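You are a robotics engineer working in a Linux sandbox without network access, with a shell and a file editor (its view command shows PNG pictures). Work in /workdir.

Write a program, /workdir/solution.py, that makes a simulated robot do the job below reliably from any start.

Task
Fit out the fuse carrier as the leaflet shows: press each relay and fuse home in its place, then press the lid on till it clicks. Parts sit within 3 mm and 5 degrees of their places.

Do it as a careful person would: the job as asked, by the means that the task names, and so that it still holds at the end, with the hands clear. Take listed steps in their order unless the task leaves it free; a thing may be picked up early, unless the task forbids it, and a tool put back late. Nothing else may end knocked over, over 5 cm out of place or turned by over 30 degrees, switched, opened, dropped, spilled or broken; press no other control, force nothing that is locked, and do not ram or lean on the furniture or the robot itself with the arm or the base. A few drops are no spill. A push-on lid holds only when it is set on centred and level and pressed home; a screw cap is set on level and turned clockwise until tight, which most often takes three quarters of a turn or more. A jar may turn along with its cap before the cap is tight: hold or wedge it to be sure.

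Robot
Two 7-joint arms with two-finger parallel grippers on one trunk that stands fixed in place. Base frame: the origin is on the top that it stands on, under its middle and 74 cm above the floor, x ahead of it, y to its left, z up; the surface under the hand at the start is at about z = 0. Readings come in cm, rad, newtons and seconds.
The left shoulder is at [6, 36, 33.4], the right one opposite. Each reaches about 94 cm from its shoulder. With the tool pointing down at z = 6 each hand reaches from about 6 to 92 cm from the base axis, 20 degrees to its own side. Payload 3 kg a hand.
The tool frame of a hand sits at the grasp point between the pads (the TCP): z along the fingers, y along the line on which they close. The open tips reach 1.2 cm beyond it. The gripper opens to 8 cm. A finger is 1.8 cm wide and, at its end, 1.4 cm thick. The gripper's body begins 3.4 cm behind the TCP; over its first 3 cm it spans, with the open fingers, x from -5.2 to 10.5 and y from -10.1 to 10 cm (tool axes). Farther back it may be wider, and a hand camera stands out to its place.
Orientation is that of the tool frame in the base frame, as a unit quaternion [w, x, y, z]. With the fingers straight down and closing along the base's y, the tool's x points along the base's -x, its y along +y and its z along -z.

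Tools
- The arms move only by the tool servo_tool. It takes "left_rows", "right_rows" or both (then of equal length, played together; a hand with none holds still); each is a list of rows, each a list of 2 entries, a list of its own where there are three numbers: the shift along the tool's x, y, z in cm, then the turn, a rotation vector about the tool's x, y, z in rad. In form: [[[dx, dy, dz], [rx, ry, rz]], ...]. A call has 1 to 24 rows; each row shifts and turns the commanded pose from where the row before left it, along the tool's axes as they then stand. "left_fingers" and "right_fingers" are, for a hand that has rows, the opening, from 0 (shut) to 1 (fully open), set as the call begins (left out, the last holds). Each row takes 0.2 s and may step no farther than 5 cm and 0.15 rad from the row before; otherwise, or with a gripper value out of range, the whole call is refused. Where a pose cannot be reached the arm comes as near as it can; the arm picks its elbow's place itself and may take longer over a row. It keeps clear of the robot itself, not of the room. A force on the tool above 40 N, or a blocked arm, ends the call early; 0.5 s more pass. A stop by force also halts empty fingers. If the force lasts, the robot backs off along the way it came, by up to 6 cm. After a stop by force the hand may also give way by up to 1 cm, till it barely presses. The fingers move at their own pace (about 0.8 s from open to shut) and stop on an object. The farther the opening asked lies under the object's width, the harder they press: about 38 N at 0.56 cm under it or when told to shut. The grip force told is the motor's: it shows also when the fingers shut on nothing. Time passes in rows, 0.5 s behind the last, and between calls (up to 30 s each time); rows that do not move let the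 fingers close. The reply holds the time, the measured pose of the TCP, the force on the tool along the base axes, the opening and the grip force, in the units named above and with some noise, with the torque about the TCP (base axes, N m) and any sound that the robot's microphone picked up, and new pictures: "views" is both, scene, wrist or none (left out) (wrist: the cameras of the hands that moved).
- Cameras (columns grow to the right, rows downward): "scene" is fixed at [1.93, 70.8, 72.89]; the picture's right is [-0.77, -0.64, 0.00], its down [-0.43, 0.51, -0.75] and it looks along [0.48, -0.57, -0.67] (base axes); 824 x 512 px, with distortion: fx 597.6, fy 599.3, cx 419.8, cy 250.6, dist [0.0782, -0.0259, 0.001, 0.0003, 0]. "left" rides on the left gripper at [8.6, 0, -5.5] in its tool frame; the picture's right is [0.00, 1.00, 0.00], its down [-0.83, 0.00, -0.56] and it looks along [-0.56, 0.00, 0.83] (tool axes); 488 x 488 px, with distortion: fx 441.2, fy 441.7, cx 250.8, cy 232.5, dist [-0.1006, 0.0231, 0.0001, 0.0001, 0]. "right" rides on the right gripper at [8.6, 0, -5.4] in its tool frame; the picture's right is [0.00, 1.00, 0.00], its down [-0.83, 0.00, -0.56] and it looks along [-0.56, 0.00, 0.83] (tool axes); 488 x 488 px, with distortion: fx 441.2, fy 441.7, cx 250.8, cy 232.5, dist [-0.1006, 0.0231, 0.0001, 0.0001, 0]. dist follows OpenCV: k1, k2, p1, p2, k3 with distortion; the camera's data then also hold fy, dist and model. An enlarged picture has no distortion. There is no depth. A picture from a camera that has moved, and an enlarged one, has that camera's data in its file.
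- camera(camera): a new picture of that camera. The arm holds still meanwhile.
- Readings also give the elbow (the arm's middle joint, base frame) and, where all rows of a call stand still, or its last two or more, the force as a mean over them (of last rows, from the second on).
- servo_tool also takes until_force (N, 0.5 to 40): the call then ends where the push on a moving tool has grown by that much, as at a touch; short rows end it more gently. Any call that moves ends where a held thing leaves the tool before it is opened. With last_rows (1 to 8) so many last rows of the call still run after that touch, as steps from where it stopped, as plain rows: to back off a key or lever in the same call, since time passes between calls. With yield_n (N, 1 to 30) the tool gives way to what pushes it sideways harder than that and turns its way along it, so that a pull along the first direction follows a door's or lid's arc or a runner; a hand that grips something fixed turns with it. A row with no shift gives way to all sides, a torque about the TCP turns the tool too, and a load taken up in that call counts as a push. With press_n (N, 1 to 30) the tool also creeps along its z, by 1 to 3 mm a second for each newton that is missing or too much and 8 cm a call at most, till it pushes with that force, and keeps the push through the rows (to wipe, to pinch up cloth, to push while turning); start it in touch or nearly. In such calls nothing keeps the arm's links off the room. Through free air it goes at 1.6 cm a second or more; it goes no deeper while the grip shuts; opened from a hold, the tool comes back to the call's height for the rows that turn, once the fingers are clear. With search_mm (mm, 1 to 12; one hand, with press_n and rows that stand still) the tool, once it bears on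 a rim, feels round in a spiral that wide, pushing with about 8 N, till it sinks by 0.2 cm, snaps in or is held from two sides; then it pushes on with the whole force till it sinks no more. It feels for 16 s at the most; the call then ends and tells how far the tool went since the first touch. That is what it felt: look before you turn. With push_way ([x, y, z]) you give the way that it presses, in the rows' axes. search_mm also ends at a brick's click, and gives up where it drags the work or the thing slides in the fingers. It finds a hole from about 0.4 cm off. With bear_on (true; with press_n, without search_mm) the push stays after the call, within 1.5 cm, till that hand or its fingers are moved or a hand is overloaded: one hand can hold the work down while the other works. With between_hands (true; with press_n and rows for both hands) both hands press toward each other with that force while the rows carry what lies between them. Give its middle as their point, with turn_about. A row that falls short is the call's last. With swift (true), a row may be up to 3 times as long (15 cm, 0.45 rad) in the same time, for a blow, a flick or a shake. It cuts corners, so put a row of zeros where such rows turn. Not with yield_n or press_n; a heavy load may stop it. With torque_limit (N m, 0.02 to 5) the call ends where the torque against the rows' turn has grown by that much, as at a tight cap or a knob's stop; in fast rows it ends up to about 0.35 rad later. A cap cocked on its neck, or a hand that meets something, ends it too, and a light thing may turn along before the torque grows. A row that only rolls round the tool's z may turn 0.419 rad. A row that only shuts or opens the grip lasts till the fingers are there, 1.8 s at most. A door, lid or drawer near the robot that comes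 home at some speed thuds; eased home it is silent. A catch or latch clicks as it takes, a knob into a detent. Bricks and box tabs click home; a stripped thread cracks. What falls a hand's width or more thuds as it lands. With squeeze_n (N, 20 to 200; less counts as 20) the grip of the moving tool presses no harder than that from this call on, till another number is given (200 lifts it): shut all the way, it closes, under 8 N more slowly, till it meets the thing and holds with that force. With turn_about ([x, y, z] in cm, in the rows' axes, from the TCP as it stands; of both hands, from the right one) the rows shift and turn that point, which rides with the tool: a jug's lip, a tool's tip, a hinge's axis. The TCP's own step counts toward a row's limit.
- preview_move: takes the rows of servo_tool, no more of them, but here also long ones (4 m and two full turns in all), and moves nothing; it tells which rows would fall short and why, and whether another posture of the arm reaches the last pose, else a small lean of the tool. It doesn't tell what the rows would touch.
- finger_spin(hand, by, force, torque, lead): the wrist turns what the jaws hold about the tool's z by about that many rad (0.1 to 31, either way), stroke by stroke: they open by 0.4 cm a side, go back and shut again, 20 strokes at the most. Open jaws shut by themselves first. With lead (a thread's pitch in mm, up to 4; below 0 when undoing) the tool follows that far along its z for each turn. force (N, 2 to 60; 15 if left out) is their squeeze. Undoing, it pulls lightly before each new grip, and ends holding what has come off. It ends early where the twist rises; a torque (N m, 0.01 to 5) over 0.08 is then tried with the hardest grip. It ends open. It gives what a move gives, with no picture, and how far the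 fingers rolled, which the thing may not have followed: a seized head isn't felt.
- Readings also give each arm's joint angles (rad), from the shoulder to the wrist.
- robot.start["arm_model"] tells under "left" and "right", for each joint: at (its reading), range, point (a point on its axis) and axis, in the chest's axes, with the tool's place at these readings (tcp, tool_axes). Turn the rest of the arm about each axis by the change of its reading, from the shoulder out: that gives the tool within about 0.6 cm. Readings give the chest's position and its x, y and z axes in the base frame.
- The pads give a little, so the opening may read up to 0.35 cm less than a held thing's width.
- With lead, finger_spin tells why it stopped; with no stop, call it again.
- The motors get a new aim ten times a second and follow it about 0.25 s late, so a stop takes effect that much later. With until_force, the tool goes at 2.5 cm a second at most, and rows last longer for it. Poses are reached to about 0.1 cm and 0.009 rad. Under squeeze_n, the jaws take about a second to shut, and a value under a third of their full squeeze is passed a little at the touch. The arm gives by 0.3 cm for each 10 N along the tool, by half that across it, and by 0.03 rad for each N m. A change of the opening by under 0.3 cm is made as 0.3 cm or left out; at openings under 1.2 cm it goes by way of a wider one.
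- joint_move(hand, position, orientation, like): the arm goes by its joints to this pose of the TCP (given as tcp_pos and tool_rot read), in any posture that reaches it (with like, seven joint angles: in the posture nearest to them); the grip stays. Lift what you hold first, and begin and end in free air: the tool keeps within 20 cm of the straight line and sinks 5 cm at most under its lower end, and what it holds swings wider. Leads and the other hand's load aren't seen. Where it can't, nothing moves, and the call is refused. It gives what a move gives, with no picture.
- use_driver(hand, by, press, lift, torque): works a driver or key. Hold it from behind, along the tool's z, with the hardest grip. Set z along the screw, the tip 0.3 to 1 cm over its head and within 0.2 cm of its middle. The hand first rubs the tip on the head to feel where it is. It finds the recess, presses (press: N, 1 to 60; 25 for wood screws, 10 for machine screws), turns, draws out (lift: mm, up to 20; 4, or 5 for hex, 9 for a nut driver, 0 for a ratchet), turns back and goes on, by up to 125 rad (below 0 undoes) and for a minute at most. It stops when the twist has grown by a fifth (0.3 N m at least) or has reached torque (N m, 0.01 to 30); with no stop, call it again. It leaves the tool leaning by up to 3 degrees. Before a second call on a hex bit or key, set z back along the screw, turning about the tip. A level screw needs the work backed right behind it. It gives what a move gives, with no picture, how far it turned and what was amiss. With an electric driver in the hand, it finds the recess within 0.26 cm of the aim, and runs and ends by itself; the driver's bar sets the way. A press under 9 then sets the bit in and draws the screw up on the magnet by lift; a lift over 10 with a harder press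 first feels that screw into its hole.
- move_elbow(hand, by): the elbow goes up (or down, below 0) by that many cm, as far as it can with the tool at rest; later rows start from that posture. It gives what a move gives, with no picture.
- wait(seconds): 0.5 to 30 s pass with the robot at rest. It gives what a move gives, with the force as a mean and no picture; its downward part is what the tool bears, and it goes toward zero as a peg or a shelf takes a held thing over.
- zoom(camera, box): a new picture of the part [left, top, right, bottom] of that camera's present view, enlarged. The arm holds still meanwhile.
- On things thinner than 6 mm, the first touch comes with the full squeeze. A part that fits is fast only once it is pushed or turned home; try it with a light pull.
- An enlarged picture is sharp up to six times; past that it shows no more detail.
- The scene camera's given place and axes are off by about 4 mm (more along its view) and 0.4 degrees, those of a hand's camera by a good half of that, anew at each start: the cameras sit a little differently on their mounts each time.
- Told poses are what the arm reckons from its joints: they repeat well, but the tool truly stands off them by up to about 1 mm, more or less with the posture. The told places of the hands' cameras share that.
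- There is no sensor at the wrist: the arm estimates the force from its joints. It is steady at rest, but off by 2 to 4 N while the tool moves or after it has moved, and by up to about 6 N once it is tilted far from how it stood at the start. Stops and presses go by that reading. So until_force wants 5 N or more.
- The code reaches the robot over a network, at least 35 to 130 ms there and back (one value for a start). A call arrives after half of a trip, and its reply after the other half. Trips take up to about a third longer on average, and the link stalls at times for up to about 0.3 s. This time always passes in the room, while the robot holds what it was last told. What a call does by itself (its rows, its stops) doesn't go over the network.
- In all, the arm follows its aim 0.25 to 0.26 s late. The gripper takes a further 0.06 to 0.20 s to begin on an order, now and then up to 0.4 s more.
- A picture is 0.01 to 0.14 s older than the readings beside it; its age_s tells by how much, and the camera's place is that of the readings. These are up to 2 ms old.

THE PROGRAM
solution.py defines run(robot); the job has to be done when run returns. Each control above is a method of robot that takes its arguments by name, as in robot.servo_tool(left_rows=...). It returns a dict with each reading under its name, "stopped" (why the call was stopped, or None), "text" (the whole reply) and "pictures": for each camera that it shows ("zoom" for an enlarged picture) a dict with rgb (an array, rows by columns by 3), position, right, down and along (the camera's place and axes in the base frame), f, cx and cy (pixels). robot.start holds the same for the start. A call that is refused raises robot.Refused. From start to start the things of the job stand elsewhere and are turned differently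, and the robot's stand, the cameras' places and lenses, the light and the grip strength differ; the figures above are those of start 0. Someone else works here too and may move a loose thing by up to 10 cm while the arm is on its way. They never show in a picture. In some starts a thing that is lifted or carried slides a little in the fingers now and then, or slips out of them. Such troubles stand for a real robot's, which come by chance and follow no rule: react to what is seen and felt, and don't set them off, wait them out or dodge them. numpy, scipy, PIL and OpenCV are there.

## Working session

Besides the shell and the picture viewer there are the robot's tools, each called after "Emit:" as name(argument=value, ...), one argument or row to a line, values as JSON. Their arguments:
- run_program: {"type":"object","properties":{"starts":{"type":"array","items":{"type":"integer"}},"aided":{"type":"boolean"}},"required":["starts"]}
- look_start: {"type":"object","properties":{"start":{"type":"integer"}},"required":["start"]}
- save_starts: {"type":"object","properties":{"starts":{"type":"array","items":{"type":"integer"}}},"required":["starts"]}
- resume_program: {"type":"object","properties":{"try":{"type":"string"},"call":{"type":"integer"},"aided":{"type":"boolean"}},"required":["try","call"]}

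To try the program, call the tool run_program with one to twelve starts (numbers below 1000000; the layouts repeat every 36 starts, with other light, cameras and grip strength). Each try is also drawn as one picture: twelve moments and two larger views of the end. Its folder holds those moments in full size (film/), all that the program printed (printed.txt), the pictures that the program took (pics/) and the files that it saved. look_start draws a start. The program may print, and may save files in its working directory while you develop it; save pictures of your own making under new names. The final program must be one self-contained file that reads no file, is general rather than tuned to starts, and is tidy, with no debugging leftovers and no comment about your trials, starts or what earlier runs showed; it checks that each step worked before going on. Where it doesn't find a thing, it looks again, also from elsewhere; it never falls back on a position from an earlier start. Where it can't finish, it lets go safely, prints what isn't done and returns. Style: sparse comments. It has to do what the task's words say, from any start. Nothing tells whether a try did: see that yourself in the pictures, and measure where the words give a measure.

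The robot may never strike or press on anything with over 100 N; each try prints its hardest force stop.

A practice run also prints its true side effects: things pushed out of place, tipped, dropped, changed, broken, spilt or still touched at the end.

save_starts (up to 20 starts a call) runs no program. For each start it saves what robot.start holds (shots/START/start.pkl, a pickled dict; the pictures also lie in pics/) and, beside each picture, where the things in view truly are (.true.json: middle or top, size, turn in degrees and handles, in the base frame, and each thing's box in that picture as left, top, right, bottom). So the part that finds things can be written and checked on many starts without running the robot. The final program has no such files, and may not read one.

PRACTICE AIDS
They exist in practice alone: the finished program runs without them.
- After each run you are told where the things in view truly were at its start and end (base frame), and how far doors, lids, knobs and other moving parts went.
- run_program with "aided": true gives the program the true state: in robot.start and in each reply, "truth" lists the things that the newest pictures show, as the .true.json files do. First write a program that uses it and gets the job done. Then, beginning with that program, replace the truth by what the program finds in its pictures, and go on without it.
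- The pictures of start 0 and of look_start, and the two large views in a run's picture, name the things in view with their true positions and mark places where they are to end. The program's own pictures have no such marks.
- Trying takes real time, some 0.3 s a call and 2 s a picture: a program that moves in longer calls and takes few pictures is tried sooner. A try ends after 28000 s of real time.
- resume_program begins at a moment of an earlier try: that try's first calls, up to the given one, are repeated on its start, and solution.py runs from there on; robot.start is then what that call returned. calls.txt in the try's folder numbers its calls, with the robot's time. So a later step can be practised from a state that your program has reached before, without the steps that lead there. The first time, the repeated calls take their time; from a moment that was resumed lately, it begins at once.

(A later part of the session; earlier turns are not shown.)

Emit:
run_program(
  starts=[0],
  aided=true,
)

```text
start 0: the program ran to its end; ended at 830 s after 545 calls; force stops 0; side effects: none; picture: runs/018_start0/film.png
truly, at the start (base frame, cm): green fan relay middle [34.0, 41.1, 1.4], turned -33.0 degrees; yellow fuel relay middle [38.8, -5.7, 1.5], turned 0.0 degrees; grey horn relay middle [36.6, 31.5, 1.4], turned 9.0 degrees; blue maxi fuse middle [35.3, 14.1, 0.8], turned 153.0 degrees; orange maxi fuse middle [40.4, 9.5, 0.4], turned 52.0 degrees; fuse carrier lid middle [39.6, -28.3, 3.1], turned 106.0 degrees; leaflet middle [55.0, 13.4, 13.3], turned -90.0 degrees
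truly, at the end (base frame, cm): green fan relay middle [32.4, 7.6, 5.2], turned -89.0 degrees; yellow fuel relay middle [32.4, 3.0, 5.2], turned -90.0 degrees; grey horn relay middle [36.6, 31.5, 1.4], turned 9.0 degrees; blue maxi fuse middle [35.3, 14.1, 0.8], turned 153.0 degrees; orange maxi fuse middle [40.4, 9.5, 0.4], turned 52.0 degrees; fuse carrier lid middle [39.6, -28.3, 3.1], turned 106.0 degrees
4] tilt 2
   #135 examine blue r1.15 [35.34 13.95  0.82] tilt 97 | err [ 0.04 -0.15  0.02] tilt 101
   #136 examine orange r1.09 [40.36  9.44  0.44] tilt 90 | err [-0.04 -0.06  0.04] tilt 87
   plan_pick 0.6s ('left', np.float64(0.6), array([32.57,  7.77,  7.02]), 0, np.float64(4.4))
  [806] se l {'f': 0.55} [33.94, 10.03, 26.32] F [1.0, -1.6, -0.8] g 4.39  
  [807] jo l  [32.64, 7.83, 14.03] F [1.0, 1.1, 0.0] g 4.39  
   #137 again green r0.87 [32.45  7.55  5.27] tilt 3 | err [ 0.05 -0.05  0.07] tilt 2
Trying again: the green FAN relay is not where it was
== pick_up green FAN relay
== find green FAN relay
  [809] jo l  [33.98, 10.05, 26.33] F [-0.6, 0.1, -1.5] g 4.39  
  [810] se l {'f': 0.0} [33.98, 10.03, 26.31] F [-0.8, -0.2, -1.6] g 0.0  
   #139 examine green r0.66 [32.57  7.77  6.14] tilt 0 | err [0.17 0.17 0.94] tilt 2
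   #140 examine blue r1.14 [35.35 13.95  0.85] tilt 98 | err [ 0.05 -0.15  0.05] tilt 101
   #141 examine orange r1.09 [40.37  9.43  0.44] tilt 90 | err [-0.03 -0.07  0.04] tilt 87
   plan_pick 0.6s ('left', np.float64(0.6), array([32.58,  7.77,  7.01]), 0, np.float64(4.4))
  [815] se l {'f': 0.55} [33.98, 10.03, 26.3] F [-0.7, -0.2, -1.3] g 4.39  
  [817] jo l  [32.65, 7.81, 14.04] F [1.1, -0.7, 1.7] g 4.39  
   #142 again green r0.89 [32.45  7.55  5.25] tilt 2 | err [ 0.05 -0.05  0.05] tilt 2
Trying again: the green FAN relay is not where it was
== pick_up green FAN relay
== find green FAN relay
  [818] jo l  [33.92, 9.97, 26.34] F [-0.9, 0.0, -0.4] g 4.39  
  [820] se l {'f': 0.0} [33.93, 9.97, 26.34] F [-1.0, 0.0, -0.7] g 0.0  
   #144 examine green r0.65 [32.58  7.77  6.13] tilt 0 | err [0.18 0.17 0.93] tilt 2
   #145 examine blue r1.16 [35.35 13.95  0.78] tilt 97 | err [ 0.05 -0.15 -0.02] tilt 101
   #146 examine orange r1.09 [40.38  9.44  0.45] tilt 90 | err [-0.02 -0.06  0.05] tilt 87
   plan_pick 0.6s ('left', np.float64(0.7), array([32.58,  7.78,  7.01]), 0, np.float64(4.4))
  [825] se l {'f': 0.55} [33.93, 9.97, 26.34] F [-1.0, -0.1, -0.7] g 4.39  
  [826] jo l  [32.65, 7.84, 14.1] F [1.9, -0.2, -0.2] g 4.39  
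   #147 again green r0.92 [32.44  7.52  5.25] tilt 1 | err [ 0.04 -0.08  0.05] tilt 2
Trying again: the green FAN relay is not where it was
Giving up: the green FAN relay could not be fitted
  [829] jo l  [47.69, 36.21, 28.35] F [0.4, -1.6, -0.1] g 4.39  
  [830] jo l  [29.94, 66.04, 42.04] F [0.3, -0.1, -1.3] g 4.39  
Not fitted: green FAN relay, grey HORN relay, blue 60 A fuse, red 50 A fuse, orange 40 A fuse, lid
```

```bash
cd /workdir; ls runs/018_start0 | head -5; cut -c1-200 runs/018_start0/printed.txt | grep -n "" | sed -n '14,135p' | cut -d: -f2-
```

```text
calls.txt
film
film.png
pics
printed.txt
  [26] jo r  [38.95, -39.11, 39.31] F [2.1, 0.3, -2.3] g 0.0  
== pick_up yellow FUEL relay
== find yellow FUEL relay
  [58] jo r  [37.21, -7.98, 21.06] F [0.5, 0.5, -1.0] g 0.0  
   #9 examine yellow r0.98 [38.88 -5.77  1.47] tilt 79 | err [ 0.08 -0.07 -0.03] tilt 79
   plan_pick 0.3s ('right', np.float64(3.6), array([38.37, -5.77,  2.51]), 11, np.float64(4.4))
  [70] se r {'f': 0.55} [37.23, -8.04, 21.08] F [0.5, 0.6, -1.1] g 4.36  
  [72] jo r  [39.73, -5.77, 9.49] F [-0.5, 1.7, -1.2] g 4.36  
   #10 again yellow r1.05 [38.84 -5.71  1.48] tilt 79 | err [ 0.04 -0.01 -0.02] tilt 79
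   #10 again2 yellow r1.05 [38.84 -5.71  1.46] tilt 79 | err [ 0.04 -0.01 -0.04] tilt 79
   plan_pick 0.3s ('right', np.float64(3.5), array([38.33, -5.71,  2.5 ]), 11, np.float64(4.4))
  [74] se r {'f': 0.55} [39.71, -5.75, 9.51] F [-0.6, 1.6, -1.4] g 4.36  
  [77] se r {'until': 10.0} [38.32, -5.67, 2.51] F [0.3, 0.0, -1.4] g 4.36  
  [79] se r {'f': 0.0} [38.31, -5.67, 2.51] F [0.5, 0.0, -1.4] g 2.77  
  [80] se r  [39.72, -5.8, 9.51] F [0.0, -0.3, -2.4] g 2.77  
   #11 held yellow r0.98 [40.32 -5.75  8.39] tilt 78 | err [ 0.02 -0.05 -0.11] tilt 79 | slid [ 0.05  0.05 -0.07] [ 1.41  0.16 -0.06]
== put_down yellow FUEL relay
   plan_put_down 1.0s 
  [84] jo r  [39.7, -5.78, 15.38] F [1.5, -0.2, -1.3] g 2.77  
  [86] jo r  [43.94, -51.88, 9.36] F [0.1, 0.3, -0.7] g 2.77  
  [91] se r {'until': 7.0} [43.82, -51.97, 2.45] F [-0.1, -1.0, -0.5] g 2.74  
  [92] se r {'f': 0.53} [43.81, -51.98, 2.45] F [0.1, -1.0, -0.2] g 4.26  
  [93] se r  [43.88, -51.86, 9.36] F [0.9, -0.2, 0.1] g 4.26  
== pick_up yellow FUEL relay
== find yellow FUEL relay
  [95] jo r  [41.5, -50.84, 21.2] F [1.5, -0.5, -2.3] g 4.26  
  [96] se r {'f': 0.0} [41.51, -50.84, 21.2] F [1.4, -0.7, -2.1] g 0.0  
   #13 examine yellow r0.86 [ 44.15 -52.47   1.38] tilt 90 | err [-0.05 -0.07 -0.02] tilt 90
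   plan_pick 0.5s ('right', np.float64(1.0), array([ 43.91, -52.06,   2.24]), 15, np.float64(4.4))
  [102] se r {'f': 0.55} [41.51, -50.85, 21.2] F [1.3, -0.8, -2.2] g 4.46  
  [106] jo r  [44.81, -53.68, 9.29] F [2.1, -0.5, -0.9] g 4.46  
   #14 again yellow r0.86 [ 44.2  -52.42   1.28] tilt 90 | err [ 0.   -0.02 -0.12] tilt 90
   #14 again2 yellow r0.86 [ 44.22 -52.45   1.3 ] tilt 90 | err [ 0.02 -0.05 -0.1 ] tilt 90
   plan_pick 0.4s ('right', np.float64(0.7), array([ 43.98, -52.04,   1.84]), 15, np.float64(4.4))
  [108] se r {'f': 0.55} [44.98, -53.69, 8.83] F [1.5, -0.5, -0.9] g 4.46  
  [111] se r {'until': 10.0} [44.07, -51.97, 1.8] F [1.3, -0.8, -1.1] g 4.46  
  [112] se r {'f': 0.0} [44.04, -52.0, 1.79] F [1.0, -0.5, -0.9] g 2.81  
  [114] se r  [44.91, -53.63, 8.85] F [1.3, 0.1, -2.3] g 2.81  
   #15 held yellow r0.54 [ 45.14 -54.04   8.34] tilt 90 | err [-0.06 -0.04 -0.16] tilt 90 | slid [-0.03 -0.01  0.03] [  0.04   0.44 -89.79]
== hand_over yellow FUEL relay
   plan_meeting 0.5s 
  [118] jo r  [44.9, -53.62, 14.8] F [2.0, -0.1, -1.6] g 2.81  
  [120] jo r  [24.06, -9.07, 22.28] F [6.4, 2.3, -5.0] g 2.81  
   #16 held yellow r0.13 [23.82 -8.93 21.68] tilt 15 | err [ 0.02  0.07 -0.02] tilt 15 | slid [ 0.01  0.01 -0.01] [ 0.16 -0.17 89.83]
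== put_down yellow FUEL relay
   plan_put_down 0.8s 
  [124] jo r  [49.67, -9.63, 42.26] F [1.6, -0.2, -1.1] g 2.81  
  [126] jo r  [44.03, -44.26, 8.91] F [1.5, 0.3, -0.8] g 2.81  
  [129] se r {'until': 7.0} [44.25, -44.13, 1.97] F [0.8, 0.5, -0.5] g 2.81  
  [130] se r {'f': 0.54} [44.25, -44.13, 1.98] F [0.9, 0.7, -0.1] g 4.29  
  [131] se r  [43.92, -44.24, 8.9] F [2.4, 0.8, -1.0] g 4.29  
== pick_up yellow FUEL relay
== find yellow FUEL relay
  [133] jo r  [45.58, -46.23, 21.16] F [0.7, 0.0, -0.6] g 4.29  
  [134] se r {'f': 0.0} [45.58, -46.23, 21.14] F [0.5, 0.2, -0.2] g 0.0  
   #18 examine yellow r0.95 [ 44.59 -44.55   1.35] tilt 90 | err [ 0.09 -0.05 -0.05] tilt 90
   plan_pick 0.4s ('right', np.float64(0.7), array([ 44.35, -44.14,   1.88]), 15, np.float64(4.4))
  [148] se r {'f': 0.55} [45.59, -46.23, 21.13] F [0.9, 0.3, -0.3] g 4.46  
  [149] jo r  [45.28, -45.77, 8.86] F [1.8, 0.1, -2.2] g 4.46  
   #19 again yellow r0.84 [ 44.47 -44.51   1.29] tilt 90 | err [-0.03 -0.01 -0.11] tilt 90
   #19 again2 yellow r0.84 [ 44.48 -44.54   1.31] tilt 90 | err [-0.02 -0.04 -0.09] tilt 90
   plan_pick 0.4s ('right', np.float64(0.7), array([ 44.25, -44.13,   1.84]), 15, np.float64(4.4))
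  [151] se r {'f': 0.55} [45.22, -45.84, 8.88] F [1.7, 0.3, -2.1] g 4.46  
  [154] se r {'until': 10.0} [44.18, -44.09, 1.84] F [1.4, -0.3, -0.6] g 4.46  
  [156] se r {'f': 0.0} [44.2, -44.09, 1.84] F [1.6, -0.3, -0.5] g 2.81  
  [158] se r  [45.23, -45.87, 8.91] F [0.7, -0.8, -1.7] g 2.81  
   #20 held yellow r0.54 [ 45.48 -46.31   8.32] tilt 90 | err [-0.02 -0.01 -0.08] tilt 90 | slid [-0.02  0.04  0.04] [0.3  0.21 0.08]
== hand_over yellow FUEL relay
   plan_meeting 0.5s 
  [162] jo r  [38.07, -43.41, 14.67] F [3.6, 1.7, -0.1] g 2.81  
  [164] jo r  [33.14, -0.23, 23.33] F [6.3, 2.8, -3.0] g 2.81  
   #21 held yellow r-0.05 [32.92  0.13 22.71] tilt 15 | err [0.02 0.03 0.01] tilt 16 | slid [0.01 0.01 0.01] [  0.18  -0.2  -89.85]
== put_down yellow FUEL relay
   plan_put_down 0.8s 
  [169] jo r  [23.18, 2.21, 15.19] F [3.4, -0.2, -1.4] g 2.81  
  [171] jo r  [36.09, 23.77, 8.96] F [0.6, -0.4, -1.8] g 2.81  
  [175] se r {'until': 7.0} [36.11, 23.89, 2.1] F [0.7, 0.4, -1.8] g 2.81  
  [176] se r {'f': 0.54} [36.11, 23.89, 2.1] F [0.5, 0.4, -1.5] g 4.29  
  [177] se r  [36.06, 23.84, 8.94] F [2.0, 0.0, -2.7] g 4.29  
== pick_up yellow FUEL relay
== find yellow FUEL relay
  [179] jo r  [38.37, 22.78, 21.14] F [0.7, 0.5, -0.6] g 4.29  
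  [180] se r {'f': 0.0} [38.38, 22.79, 21.15] F [0.9, 0.5, -0.7] g 0.0  
   #23 examine yellow r0.81 [36.49 23.49  1.35] tilt 90 | err [ 0.09 -0.01 -0.05] tilt 90
   #24 examine grey r0.76 [36.85 31.49  1.4 ] tilt 90 | err [ 0.25 -0.01  0.  ] tilt 90
   #25 examine blue r1.01 [35.34 14.04  0.72] tilt 101 | err [ 0.04 -0.06 -0.08] tilt 101
   plan_pick 1.1s ('right', np.float64(0.7), array([36.26, 23.9 ,  1.88]), 15, np.float64(4.4))
  [195] se r {'f': 0.55} [38.37, 22.79, 21.14] F [1.0, 0.6, -0.6] g 4.36  
  [196] jo r  [37.16, 22.28, 8.93] F [1.9, 0.1, 0.0] g 4.36  
   #26 again yellow r0.88 [36.46 23.42  1.22] tilt 90 | err [ 0.06 -0.08 -0.18] tilt 90
   #26 again2 yellow r0.87 [36.49 23.37  1.27] tilt 90 | err [ 0.09 -0.13 -0.13] tilt 90
   plan_pick 0.8s ('right', np.float64(0.6), array([36.26, 23.78,  1.8 ]), 15, np.float64(4.4))
  [198] se r {'f': 0.55} [37.17, 22.13, 8.82] F [1.5, 0.5, -0.4] g 4.36  
  [202] se r {'until': 10.0} [36.24, 23.8, 1.78] F [1.6, 0.1, -0.1] g 4.36  
  [203] se r {'f': 0.0} [36.26, 23.8, 1.79] F [1.7, 0.0, -0.3] g 2.81  
  [204] se r  [37.1, 22.07, 8.82] F [1.7, -0.3, -1.5] g 2.81  
   #27 held yellow r0.50 [37.29 21.79  8.27] tilt 90 | err [-0.01 -0.01 -0.13] tilt 90 | slid [-0.    0.01  0.17] [  0.15   0.41 -90.27]
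== hand_over yellow FUEL relay
   plan_meeting 0.5s 
  [209] jo r  [24.83, 1.31, 34.64] F [1.4, 1.8, -2.2] g 2.81  
  [211] jo r  [33.17, -0.15, 23.21] F [6.0, 3.6, -5.5] g 2.81  
   #28 held yellow r0.12 [32.79  0.1  22.8 ] tilt 15 | err [-0.01  0.   -0.  ] tilt 16 | slid [-0.04 -0.02  0.06] [ 0.23  0.22 90.  ]
== put_down yellow FUEL relay
   plan_put_down 0.9s 
  [216] jo r  [45.01, -49.57, 14.72] F [1.0, -0.2, -2.5] g 2.81  
  [218] jo r  [44.19, -48.32, 8.9] F [0.4, 0.5, -1.4] g 2.81  
  [222] se r {'until': 7.0} [44.13, -48.24, 1.98] F [1.4, 0.3, 0.1] g 2.81  
  [223] se r {'f': 0.54} [44.15, -48.25, 2.09] F [1.1, 0.1, 0.2] g 4.29  
  [224] se r  [44.14, -48.31, 8.82] F [0.8, -0.7, -1.5] g 4.29  
== pick_up yellow FUEL relay
== find yellow FUEL relay
  [226] jo r  [45.41, -50.27, 21.14] F [1.7, 0.4, -1.2] g 4.29  
  [227] se r {'f': 0.0} [45.43, -50.27, 21.12] F [1.5, 0.2, -0.9] g 0.0  
   #30 examine yellow r0.96 [ 44.38 -48.8    1.35] tilt 90 | err [ 0.08 -0.1  -0.05] tilt 90
   plan_pick 0.4s ('right', np.float64(0.7), array([ 44.13, -48.4 ,   1.89]), 15, np.float64(4.4))
  [239] se r {'f': 0.55} [45.43, -50.27, 21.12] F [1.6, 0.2, -0.8] g 4.36  
  [241] jo r  [45.06, -50.01, 8.84] F [0.5, -0.6, -1.2] g 4.36  
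   #31 again yellow r0.86 [ 44.29 -48.77   1.29] tilt 90 | err [-0.01 -0.07 -0.11] tilt 90
   #31 again2 yellow r0.86 [ 44.31 -48.79   1.31] tilt 90 | err [ 0.01 -0.09 -0.09] tilt 90
   plan_pick 0.4s ('right', np.float64(0.7), array([ 44.06, -48.39,   1.84]), 15, np.float64(4.4))
  [242] se r {'f': 0.55} [45.05, -50.01, 8.87] F [1.0, -0.3, -1.4] g 4.36  
  [246] se r {'until': 10.0} [44.02, -48.48, 1.86] F [1.3, -1.2, -0.3] g 4.36  
```

```bash
cd /workdir && ls && cat mk.sh && wc -l src/*
```

```text
__pycache__
dev
mk.sh
pics
runs
shots
solution.py
src
start0
tmp
#!/bin/sh
# ./mk.sh        debug build;  ./mk.sh final;  ./mk.sh tN  (debug build + dev/tN.py)
cd /workdir
F="src/a_*.py src/b_*.py src/d_*.py src/e_*.py src/f_*.py src/g_*.py src/c_*.py src/h_*.py src/i_*.py src/j_*.py"
if [ "$1" = final ]; then cat $F | grep -v '#DBG$' > solution.py
elif [ -n "$1" ]; then cat $F dev/dbg.py dev/$1.py > solution.py
else cat $F dev/dbg.py > solution.py; fi
python -m py_compile solution.py && wc -l solution.py
   83 src/a_math.py
  148 src/b_kin.py
  238 src/c_rig.py
  253 src/d_vision.py
  194 src/e_parts.py
  129 src/f_fixed.py
   56 src/g_grips.py
  158 src/h_scout.py
  180 src/i_plan.py
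  462 src/j_job.py
 1901 total
```

```bash
cd /workdir && cat src/a_math.py src/b_kin.py src/d_vision.py
```

```text
"""Fits out the fuse carrier: three relays, three fuses, then the lid. Lengths are in cm."""
import collections
import heapq
import itertools

import cv2
import numpy as np
from scipy.optimize import least_squares
from scipy.sparse.csgraph import dijkstra
from scipy.spatial.transform import Rotation

X, Y, Z = np.eye(3)
BASE = np.eye(4)
HANDS = ('left', 'right')
OTHER = {'left': 'right', 'right': 'left'}
SIDE = {'left': 1.0, 'right': -1.0}


class Setback(Exception):
    """A step did not work out and may be tried again."""


# ---------------------------------------------------------------- poses

def unit(v):
    v = np.asarray(v, float)
    return v / np.linalg.norm(v, axis=-1, keepdims=True)


def pose(p=(0, 0, 0), R=np.eye(3)):
    T = np.eye(4)
    T[:3, :3], T[:3, 3] = R, p
    return T


def shift(x=0.0, y=0.0, z=0.0):
    return pose((x, y, z))


def turn(axis, degrees):
    return pose(R=Rotation.from_rotvec(np.radians(degrees) * np.asarray(axis, float)).as_matrix())


def inv(T):
    return pose(-T[:3, :3].T @ T[:3, 3], T[:3, :3].T)


def apply(T, points):
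    return np.asarray(points, float) @ T[:3, :3].T + T[:3, 3]


def moved(poses, points):
    """The points as each of the poses places them."""
    return np.asarray(points, float) @ poses[:, :3, :3].swapaxes(1, 2) + poses[:, None, :3, 3]


def rotvec(T):
    return Rotation.from_matrix(T[..., :3, :3]).as_rotvec()


def nudged(T, d):
    """T shifted by d[:3] and turned by d[3:] along its own axes."""
    return T @ pose(d[:3], cv2.Rodrigues(np.asarray(d[3:6], float))[0])


def gap_between(A, B):
    """Distance in cm and angle in degrees between two poses."""
    D = inv(A) @ B
    return np.linalg.norm(D[:3, 3]), np.degrees(np.linalg.norm(rotvec(D)))


def heading(v):
    return np.degrees(np.arctan2(v[1], v[0]))


def flat(x, y, yaw=0.0, z=0.0):
    return shift(x, y, z) @ turn(Z, yaw)


def hand_down(p, yaw=0.0, pitch=0.0):
    """Fingers down; at yaw 0 the camera is on the robot's side, and a positive pitch raises it."""
    return pose(p) @ turn(Z, yaw) @ turn(Y, 180 + pitch)


# ---------------------------------------------------------------- arm kinematics

UPPER_ARM = np.array([8.25, 0, 31.6])
FOREARM = np.array([-8.25, 0, 38.4])
WRIST_TO_TCP = np.array([-8.8, 0, 20.7])


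def about(axis, angles):
    """Rotation matrices about the y or the z axis."""
    R = np.zeros(np.shape(angles) + (3, 3))
    i, j, k = (2, 0, 1) if axis == 'y' else (0, 1, 2)
    R[..., i, i] = R[..., j, j] = np.cos(angles)
    R[..., j, i] = np.sin(angles)
    R[..., i, j] = -R[..., j, i]
    R[..., k, k] = 1
    return R


def hand_balls(gap):
    """The gripper as balls (x, y, z, radius with allowance) in its tool frame."""
    finger = [(0, 1.21), (0.7, 1.21), (1.4, 1.21), (1.4, 0.5), (0, 0.4), (1.4, -0.3), (1.9, -1.3), (2.4, -2.3)]
    balls = [(x, s * (gap / 2 + y), z, 0.0) for s in (-1, 1) for y, z in finger for x in (-0.9, -0.3, 0.3, 0.9)]
    balls += [(x, y, -4.2, 1.1) for x in (-1.3, 1.3) for y in np.linspace(-9.3, 9.3, 13)]
    balls += [(0, y, z, 2.7) for y in np.linspace(-7.9, 7.9, 7) for z in (-6.2, -8.4)]
    balls += [(-4.4, y, z, 1.3) for y in (-0.6, 0.6) for z in (-5.4, -7.4)]
    balls += [(8.7, y, -5.4, 2.1) for y in (-0.4, 0.4)] + [(6.2, 0, -7.5, 1.3), (4.2, 0, -9, 1.3)]
    balls += [(0, y, -11.5, 2.7) for y in (-6.5, 6.5)] + [(0, 0, z, 5.2) for z in (-13, -17, -21, -24)]
    return np.array(balls, float)


class Chain:
    """Closed-form kinematics of one arm, for many postures at once."""

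    def __init__(self, start, hand):
        model = start['arm_model'][hand]
        self.shoulder = np.add(model['point'][0], start['chest position'])
        self.low, self.high = np.array(model['range'], float).T
        self.sign = np.where(np.arange(7) % 2, 1.0, np.sign(model['axis'][0][2]))

    def links(self, q):
        """The rotation of each link, the elbow, the wrist and the tool pose."""
        angles = np.asarray(q, float).reshape(-1, 7) * self.sign
        R = list(itertools.accumulate((about('zy'[i % 2], angles[:, i]) for i in range(7)), np.matmul))
        elbow = self.shoulder + R[2] @ UPPER_ARM
        wrist = elbow + R[3] @ FOREARM
        T = np.tile(np.eye(4), (len(angles), 1, 1))
        T[:, :3, :3], T[:, :3, 3] = R[6], wrist + R[5] @ WRIST_TO_TCP
        return R, elbow, wrist, T

    def tool(self, q):
        return self.links(q)[3]

    def balls(self, q, hand):
        """Centres and radii of balls that cover the arm and, as given in the tool frame, its hand."""
        R, elbow, wrist, T = self.links(q)
        sets = [(R[2], self.shoulder[None], [(0, 0, 23, 7), (8.25, 5, 31.6, 7), (8.25, -5, 31.6, 7)]),
                (R[4], wrist, [(0, 0, -30, 7), (0, 0, -23, 7), (0, 5.5, -16, 5), (0, -5.5, -16, 5),
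                               (0, 7.5, -8, 5), (0, -7.5, -8, 5), (0, 7.5, 0, 6), (0, -7.5, 0, 6)]),
                (R[5], wrist, [(0, 0, 0, 6.5), (-4.4, 0, 0, 6)]),
                (R[6], T[:, :3, 3], hand)]
        centres = [np.asarray(b)[:, :3] @ turned.swapaxes(1, 2) + origin[:, None] for turned, origin, b in sets]
        return np.concatenate(centres, 1), np.concatenate([np.asarray(b)[:, 3] for _, _, b in sets])

    def strain(self, q):
        """Small for postures that are far from the joints' ends and keep the elbow up."""
        u = (2 * q - self.low - self.high) / (self.high - self.low)
        return (u ** 8 * [1, 1, 1, 0.7, 1.5, 1, 1]).sum(-1) + q ** 2 @ [0.03, 0, 0.2, 0, 0.12, 0, 0]

    def postures(self, T, spare=0.07):
        """All postures that reach the tool pose T, on a fine grid of the last joint."""
        q7 = np.arange(self.low[6] + spare, self.high[6] - spare, 0.02) * self.sign[6]
        R6 = T[:3, :3] @ about('z', -q7)
        v6 = np.einsum('nji,nj->ni', R6, self.shoulder - T[:3, 3] + R6 @ WRIST_TO_TCP)
        a, b = np.linalg.norm(UPPER_ARM), np.linalg.norm(FOREARM)
        found = []
        with np.errstate(invalid='ignore'):
            q4 = (np.arccos(((v6 ** 2).sum(1) - a * a - b * b) / (2 * a * b))
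                  + np.arcsin(UPPER_ARM[0] / a) - np.arcsin(FOREARM[0] / b))
            v4 = -(about('y', -q4) @ UPPER_ARM + FOREARM)
            swing = np.arccos(v4[:, 2] / np.hypot(v6[:, 0], v6[:, 2]))
            for q6 in (side * swing - np.arctan2(v6[:, 0], v6[:, 2]) for side in (1, -1)):
                u = np.einsum('nij,nj->ni', about('y', q6), v6) * np.sign(v4[:, :1])
                q5 = -np.arctan2(u[:, 1], u[:, 0])
                R3 = R6 @ about('y', -q6) @ about('z', -q5) @ about('y', -q4)
                for s in (1, -1):
                    q1 = np.arctan2(s * R3[:, 1, 2], s * R3[:, 0, 2])
                    q3 = np.arctan2(s * R3[:, 2, 1], -s * R3[:, 2, 0])
                    found.append(np.c_[q1, s * np.arccos(R3[:, 2, 2]), q3, q4, q5, q6, q7])
            q = (np.concatenate(found) * self.sign - self.low) % (2 * np.pi) + self.low
            return q[((q > self.low + spare) & (q < self.high - spare)).all(1)]

    def follow(self, poses, q):
        """Postures that lead on from q through the poses, or None where the arm would have to flip."""
        track = []
        for T in poses:
            options = self.postures(T, 0.05)
            if not len(options):
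                return None
            jump = np.abs(options - q) @ [0.4, 1, 0.4, 1, 0.7, 1, 0.7]
            best = np.argmin(jump + 0.3 * self.strain(options))
            if jump[best] > 1.0:
                return None
            q = options[best]
            track.append(q)
        return np.array(track)


# ---------------------------------------------------------------- obstacles

def block(T, low, high, radius=0.0):
    """A box between two corners in the frame T, grown by a radius."""
    low, high = np.asarray(low, float), np.asarray(high, float)
    return inv(T @ pose((low + high) / 2)), np.abs(high - low) / 2, radius


def hand_solids(T, gap):
    """The gripper as boxes: finger ends, finger stems, body, the box on its back, camera, stalk and wrist."""
    half = gap / 2
    return ([block(T, (-0.9, s * half, -0.55), (0.9, s * (half + 1.4), 1.21)) for s in (-1, 1)]
            + [block(T, (-1.05, s * (half + 0.75), -3.4), (1.05, s * (half + 2.4), -0.55)) for s in (-1, 1)]
            + [block(T, (-1.6, -9.3, -12), (1.6, 9.3, -4.3), 0.9), block(T, (-5.2, -1.4, -8.2), (0, 1.4, -4.6)),
               block(T, (7.2, -1.7, -7.0), (10.2, 1.7, -3.7), 0.3), block(T, (0, -0.8, -9.8), (7.5, 0.8, -6.3)),
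               block(T, (0, 0, -24), (0, 0, -13), 5.2)])


def distance(points, solid):
    T, half, radius = solid
    d = np.abs(apply(T, points)) - half
    return np.linalg.norm(np.maximum(d, 0), axis=-1) + np.minimum(d.max(-1), 0) - radius


def clearance(centres, radii, solids):
    """The least gap between each set of balls and the solids; gaps over 5 cm count as 5."""
    gaps = np.full(len(centres), 5.0)
    middle = centres.mean(0)
    reach = np.linalg.norm(centres - middle, axis=2).max(0) + radii + 5
    for solid in solids:
        near = distance(middle, solid) < reach
        if near.any():
            gaps = np.minimum(gaps, (distance(centres[:, near], solid) - radii[near]).min(1))
    return gaps


def hand_clearance(poses, balls, solids):
    poses = np.asarray(poses)
    return clearance(moved(poses.reshape(-1, 4, 4), balls[:, :3]), balls[:, 3], solids).reshape(poses.shape[:-2])


# ---------------------------------------------------------------- pictures

WOOD = np.array([1.21, 1.0, 0.75])
# hue, its tolerance, and the saturation from which a pixel counts
HUES = {'red': (1, 8, 0.33), 'orange': (18.5, 6, 0.44), 'yellow': (46.5, 7, 0.52), 'green': (133, 28, 0.27),
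        'blue': (222, 11, 0.37), 'brass': (44, 12, 0.45), 'wood': (32.5, 6, 0.25)}


def ramp(x, zero, one):
    return np.clip((x - zero) / (one - zero), 0, 1)


def white_balance(rgb):
    """Channel gains that give the bench its usual colour."""
    pixels = rgb.reshape(-1, 3)[::5].astype(float) + 1
    r, g, b = pixels.T
    bench = pixels[(r > 1.06 * g) & (g > 1.1 * b) & (r > 50) & (r < 245)]
    return WOOD / np.median(bench / bench[:, 1:2], 0) if len(bench) > 3000 else None


def camera_pose(picture):
    axes = np.c_[picture['right'], picture['down'], picture['along']]
    return pose(picture['position'], Rotation.from_matrix(axes).as_matrix())


class View:
    """A picture without distortion, the pose of its camera (x right, y down, z along), and what may block its sight."""

    def __init__(self, picture, mount=BASE, gains=1.0):
        self.pose = camera_pose(picture) @ mount
        self.screens = []
        self.f, self.centre = picture['f'], np.array([picture['cx'], picture['cy']])
        self.rgb = cv2.GaussianBlur((picture['rgb'] * gains).astype(np.float32), (0, 0), 0.8)
        self.size = np.array(self.rgb.shape[1::-1])
        self.maps = {}

    @property
    def eye(self):
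        return self.pose[:3, 3]

    def project(self, points):
        local = apply(inv(self.pose), points)
        return self.f * local[..., :2] / np.maximum(local[..., 2:], 0.1) + self.centre

    def inside(self, pixels, border=1):
        return ((pixels > border) & (pixels < self.size - 1 - border)).all(-1)

    def covers(self, solid):
        """Whether some of the solid may be in the picture."""
        T, half, radius = solid
        local, size = apply(inv(self.pose), inv(T)[:3, 3]), np.linalg.norm(half) + radius
        axis = unit(np.r_[self.size / 2 - self.centre, self.f])
        depth = local @ axis
        return depth > -size and np.linalg.norm(local - depth * axis) < 1.3 * size + 0.71 * self.size[0] / self.f * max(depth, 0)

    def shows(self, points, border=1):
        return self.inside(self.project(points), border) & ~hidden(points, self.eye, self.screens)

    def at_height(self, pixels, z):
        flat_rays = (np.asarray(pixels, float) - self.centre) / self.f
        rays = flat_rays @ self.pose[:3, :2].T + self.pose[:3, 2]
        return self.eye + rays * ((z - self.eye[2]) / np.minimum(rays[..., 2], -0.05))[..., None]

    def scale(self, point):
        """Pixels per cm at that point."""
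        return self.f / np.linalg.norm(point - self.eye)

    @staticmethod
    def sample(image, pixels):
        grid = np.asarray(pixels, np.float32)
        found = cv2.remap(image, grid.reshape(-1, grid.shape[-2], 2), None, cv2.INTER_LINEAR,
                          borderMode=cv2.BORDER_REPLICATE)
        return found.reshape(grid.shape[:-1] + image.shape[2:])

    def brightness(self):
        """How bright the bench is in this picture."""
        bench = self.rgb[..., 0][self.likeness('wood') > 0.7]
        return np.percentile(bench, 60) if len(bench) > 5000 else 140.0

    def likeness(self, material):
        """For each pixel, from 0 to 1, how well it fits the material."""
        if material not in self.maps:
            hue, saturation, value = cv2.split(cv2.cvtColor(self.rgb + 2, cv2.COLOR_RGB2HSV))
            if material in HUES:
                middle, width, least = HUES[material]
                fit = (ramp(np.abs((hue - middle + 180) % 360 - 180), 1.5 * width, 0.6 * width)
                       * ramp(saturation, least - 0.07, least + 0.07) * ramp(value, 15, 30))
            elif material == 'black':
                fit = ramp(value, 90, 55) * ramp(saturation, 0.45, 0.3)
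            elif material == 'grey':
                value *= 140 / self.brightness()
                fit = ramp(saturation, 0.27, 0.17) * ramp(value, 55, 100) * ramp(value, 240, 195)
            elif material == 'paper':
                fit = ramp(saturation, 0.28, 0.2) * ramp(value, 80, 110) * ramp(self.rgb[..., 0] - self.rgb[..., 2], 0, 5)
            else:
                fit = ramp(saturation, 0.33, 0.22) * ramp(value, 70, 105)
            self.maps[material] = fit.astype(np.float32)
        return self.maps[material]


def hidden(points, eye, solids):
    """Which points the solids screen from the eye."""
    screened = np.zeros(points.shape[:-1], bool)
    for T, half, radius in solids:
        start = apply(T, points)
        step = 1 / (apply(T, eye) - start + 1e-9)
        a, b = (-half - 0.75 * radius - start) * step, (half + 0.75 * radius - start) * step
        screened |= np.maximum(np.minimum(a, b).max(-1), 0) < np.minimum(np.maximum(a, b).min(-1), 1)
    return screened


def find_mount(view, tool, gap):
    """How far the camera sits off its told place, from the seams between the black pads and the white fingers."""
    seam = np.r_[np.linspace((0.88, 0.925, 0.8), (0.88, 0.925, -0.2), 12),
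                 np.linspace((0.5, 0.76, -0.55), (-0.6, 0.76, -0.55), 12)] + Y * gap / 2
    local = apply(inv(view.pose) @ tool, np.r_[seam, seam * [1, -1, 1]])
    outward, white = np.sign(local[:, :1]) * [1, 0], ramp(view.rgb.min(2), 50, 150)
    best = np.zeros(3)
    for span, reach in ((0.9, 7), (0.24, 3), (0.09, 1.5)):
        guesses = best + np.array(list(itertools.product(np.linspace(-span, span, 13), repeat=3)))
        moved = local - guesses[:, None]
        pixels = view.f * moved[..., :2] / moved[..., 2:] + view.centre
        contrast = (view.sample(white, pixels + reach * outward) - view.sample(white, pixels - reach * outward)).mean(1)
        best = guesses[contrast > 0.97 * contrast.max()].mean(0)
    return best


# ---------------------------------------------------------------- fitting shapes to pictures

def spaced(a, b, pitch):
    n = max(1, int(np.linalg.norm(np.subtract(b, a)) / pitch))
    return np.linspace(a, b, 2 * n + 1)[1::2]


class Shape:
    """Rounded boxes and flat plates, kept as samples of their edges and faces."""

    def __init__(self, boxes, plates=(), pitch=0.2):
        self.solids, edges, faces = [], [], []
        for material, low, high, radius in boxes:
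            middle, half = np.add(low, high) / 2, np.subtract(high, low) / 2
            for i, j, k in ((0, 1, 2), (1, 2, 0), (2, 0, 1)):
                along, u, v = BASE[i, :3], BASE[j, :3], BASE[k, :3]
                for n, m in itertools.product((u, -u), (v, -v)):
                    centre, reach = middle + (n + m) * (half - radius), along * (half[i] - radius)
                    edges += [(p, along, n, m, n + m, radius, material) for p in spaced(centre - reach, centre + reach, pitch)]
                spots = [a + b for a in spaced(-u * half, u * half, 2 * pitch) for b in spaced(-v * half, v * half, 2 * pitch)]
                faces += [(middle + n * half + p, n * 4 * half[j] * half[k] / len(spots), material)
                          for n in (along, -along) for p in spots]
            self.solids.append(block(BASE, middle - half + 0.3 * radius + 0.02, middle + half - 0.3 * radius - 0.02))
        for material, corners, radius in plates:
            corners = np.array(corners, float)
            middle, area = corners.mean(0), np.cross(corners, np.roll(corners, -1, 0)).sum(0) / 2
            for a, b in zip(corners, np.roll(corners, -1, 0)):
                out = unit(np.cross(b - a, area))
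                edges += [(p - radius * out, unit(b - a), area, -area, out, radius, material) for p in spaced(a, b, pitch)]
            faces += [((middle + p) / 2 + 0.01 * unit(n), n / len(corners), material) for n in (area, -area) for p in corners]
            half = np.maximum(np.ptp(corners, axis=0) / 2 - 0.12, 0)
            self.solids.append(block(BASE, middle - half - 0.002, middle + half + 0.002))
        self.edges = [np.array(column) for column in zip(*edges)]
        self.faces = [np.array(column) for column in zip(*faces)]

    def score(self, view, poses):
        """For each pose, the visible area in cm2 that has the right colour less the rest, and all visible area."""
        points, areas, materials = self.faces
        R, t = poses[:, :3, :3], poses[:, None, :3, 3]
        eyes = (view.eye - t) @ R
        world = points @ R.swapaxes(1, 2) + t
        pixels = view.project(world)
        sight = eyes - points
        weight = np.maximum((sight * areas).sum(-1), 0) / np.linalg.norm(sight, axis=-1) ** 3
        weight *= np.median((eyes ** 2).sum(-1)) * view.inside(pixels)
        weight *= ~hidden(np.broadcast_to(points, sight.shape), eyes, self.solids) & ~hidden(world, view.eye, view.screens)
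        fit = np.zeros(weight.shape)
        for material in set(materials):
            fit[:, materials == material] = view.sample(view.likeness(material), pixels[:, materials == material])
        return (weight * (2 * fit - 1)).sum(1), weight.sum(1)

    def outline(self, view, T):
        """The visible edge samples: points, outward directions, materials, and which are creases."""
        points, along, n, m, out, radius, materials = self.edges
        eye = apply(inv(T), view.eye)
        sight = eye - points
        facing = ((n * sight).sum(1) > 0).astype(int) + ((m * sight).sum(1) > 0)
        side = unit(np.cross(along, sight))
        side *= np.sign((side * out).sum(1) + 1e-9)[:, None]
        points = points + radius[:, None] * np.where(facing[:, None] == 2, unit(out), side)
        keep = (facing > 0) & ~hidden(points, eye, self.solids)
        keep &= view.shows(apply(T, points + 0.05 * side), 4)
        return points[keep], along[keep], side[keep], materials[keep], facing[keep] == 2

    def matches(self, view, T, reach):
        """For visible edge samples: points, picture normals, where the edge is found, and how clearly."""
        points, along, side, materials, crease = self.outline(view, T)
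        if not len(points):
            return points, np.zeros((0, 2)), np.zeros((0, 2)), np.zeros(0)
        pixels = view.project(apply(T, points))
        tangent = unit(view.project(apply(T, points + 0.01 * along)) - pixels)
        normal = tangent[:, ::-1] * [1, -1]
        normal *= np.sign(((view.project(apply(T, points + 0.01 * side)) - pixels) * normal).sum(1))[:, None]
        scale = view.scale(T[:3, 3])
        step = max(scale * min(reach / 8, 0.025), 0.7)
        n = int(reach * scale / step) + 7
        offsets = np.arange(-n, n + 1) * step
        grid = (pixels[:, None, None] + offsets[:, None] * normal[:, None, None]
                + np.linspace(-0.06, 0.06, 5)[:, None, None] * scale * tangent[:, None, None])
        colour = np.sqrt(view.sample(view.rgb, grid).mean(1) + 10)
        slope = np.linalg.norm(colour[:, 7:-5] - colour[:, 5:-7], axis=-1)
        fit = np.zeros(colour.shape[:2])
        for material in set(materials):
            fit[materials == material] = view.sample(view.likeness(material), grid[materials == material]).mean(1)
        fit = (fit[:, :-2] + fit[:, 1:-1] + fit[:, 2:]) / 3
        inner, outer = fit[:, 1:-9], fit[:, 9:-1]
        typical = np.where(crease[:, None], 0.6 * inner * outer, (0.1 + 0.9 * inner) * (1 - 0.65 * outer))
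        response = np.tanh(slope / 1.2) * typical * np.exp(-0.5 * (offsets[6:-6] / (reach * scale)) ** 2)
        response[:, 1:-1] *= (slope[:, 1:-1] >= slope[:, :-2]) & (slope[:, 1:-1] >= slope[:, 2:])
        best = response[:, 1:-1].argmax(1) + 1
        a, b, c = (slope[np.arange(len(best)), best + i] for i in (-1, 0, 1))
        found = offsets[6 + best] + step * np.clip(0.5 * (a - c) / np.minimum(a - 2 * b + c, -1e-6), -1, 1)
        return points, normal, pixels + found[:, None] * normal, response[np.arange(len(best)), best]

    def fit(self, views, T, prior, reaches=(0.5, 0.35, 0.25, 0.15, 0.1, 0.07)):
        """Moves the pose T onto the edges in the views; prior(T) gives further residuals in sigmas."""
        support = 0.0
        for reach in reaches:
            found = [self.matches(view, T, reach) for view in views]
            clarity = np.concatenate([f[3] for f in found])

            def misses(pose_):
                return np.concatenate([((view.project(apply(pose_, points)) - target) * normal).sum(1) / view.scale(T[:3, 3])
                                       for view, (points, normal, target, _) in zip(views, found)])

            for _ in range(3):
                miss, belief = misses(T), prior(T)
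                weight = np.sqrt(clarity / (1 + (3 * miss / reach) ** 2) ** 2) / (0.6 * reach)
                trials = [nudged(T, d) for d in np.eye(6) * 1e-4]
                J = np.array([np.r_[weight * (misses(trial) - miss), prior(trial) - belief] for trial in trials]).T / 1e-4
                T = nudged(T, -np.linalg.solve(J.T @ J + np.diag([1, 1, 1, 9, 9, 9]), J.T @ np.r_[weight * miss, belief]))
            support = (clarity * np.exp(-0.5 * (misses(T) / 0.04) ** 2)).sum() / max(len(clarity), 20)
        return T, support


def near(reference, cm, degrees):
    """A prior that holds a pose near the reference, with sigmas along and about the reference's axes."""
    sigmas = np.r_[np.broadcast_to(cm, 3), np.radians(np.broadcast_to(degrees, 3))]
    back = inv(reference)

    def prior(T):
        D = back @ T
        return np.r_[D[:3, 3], cv2.Rodrigues(D[:3, :3])[0].ravel()] / sigmas
    return prior
```

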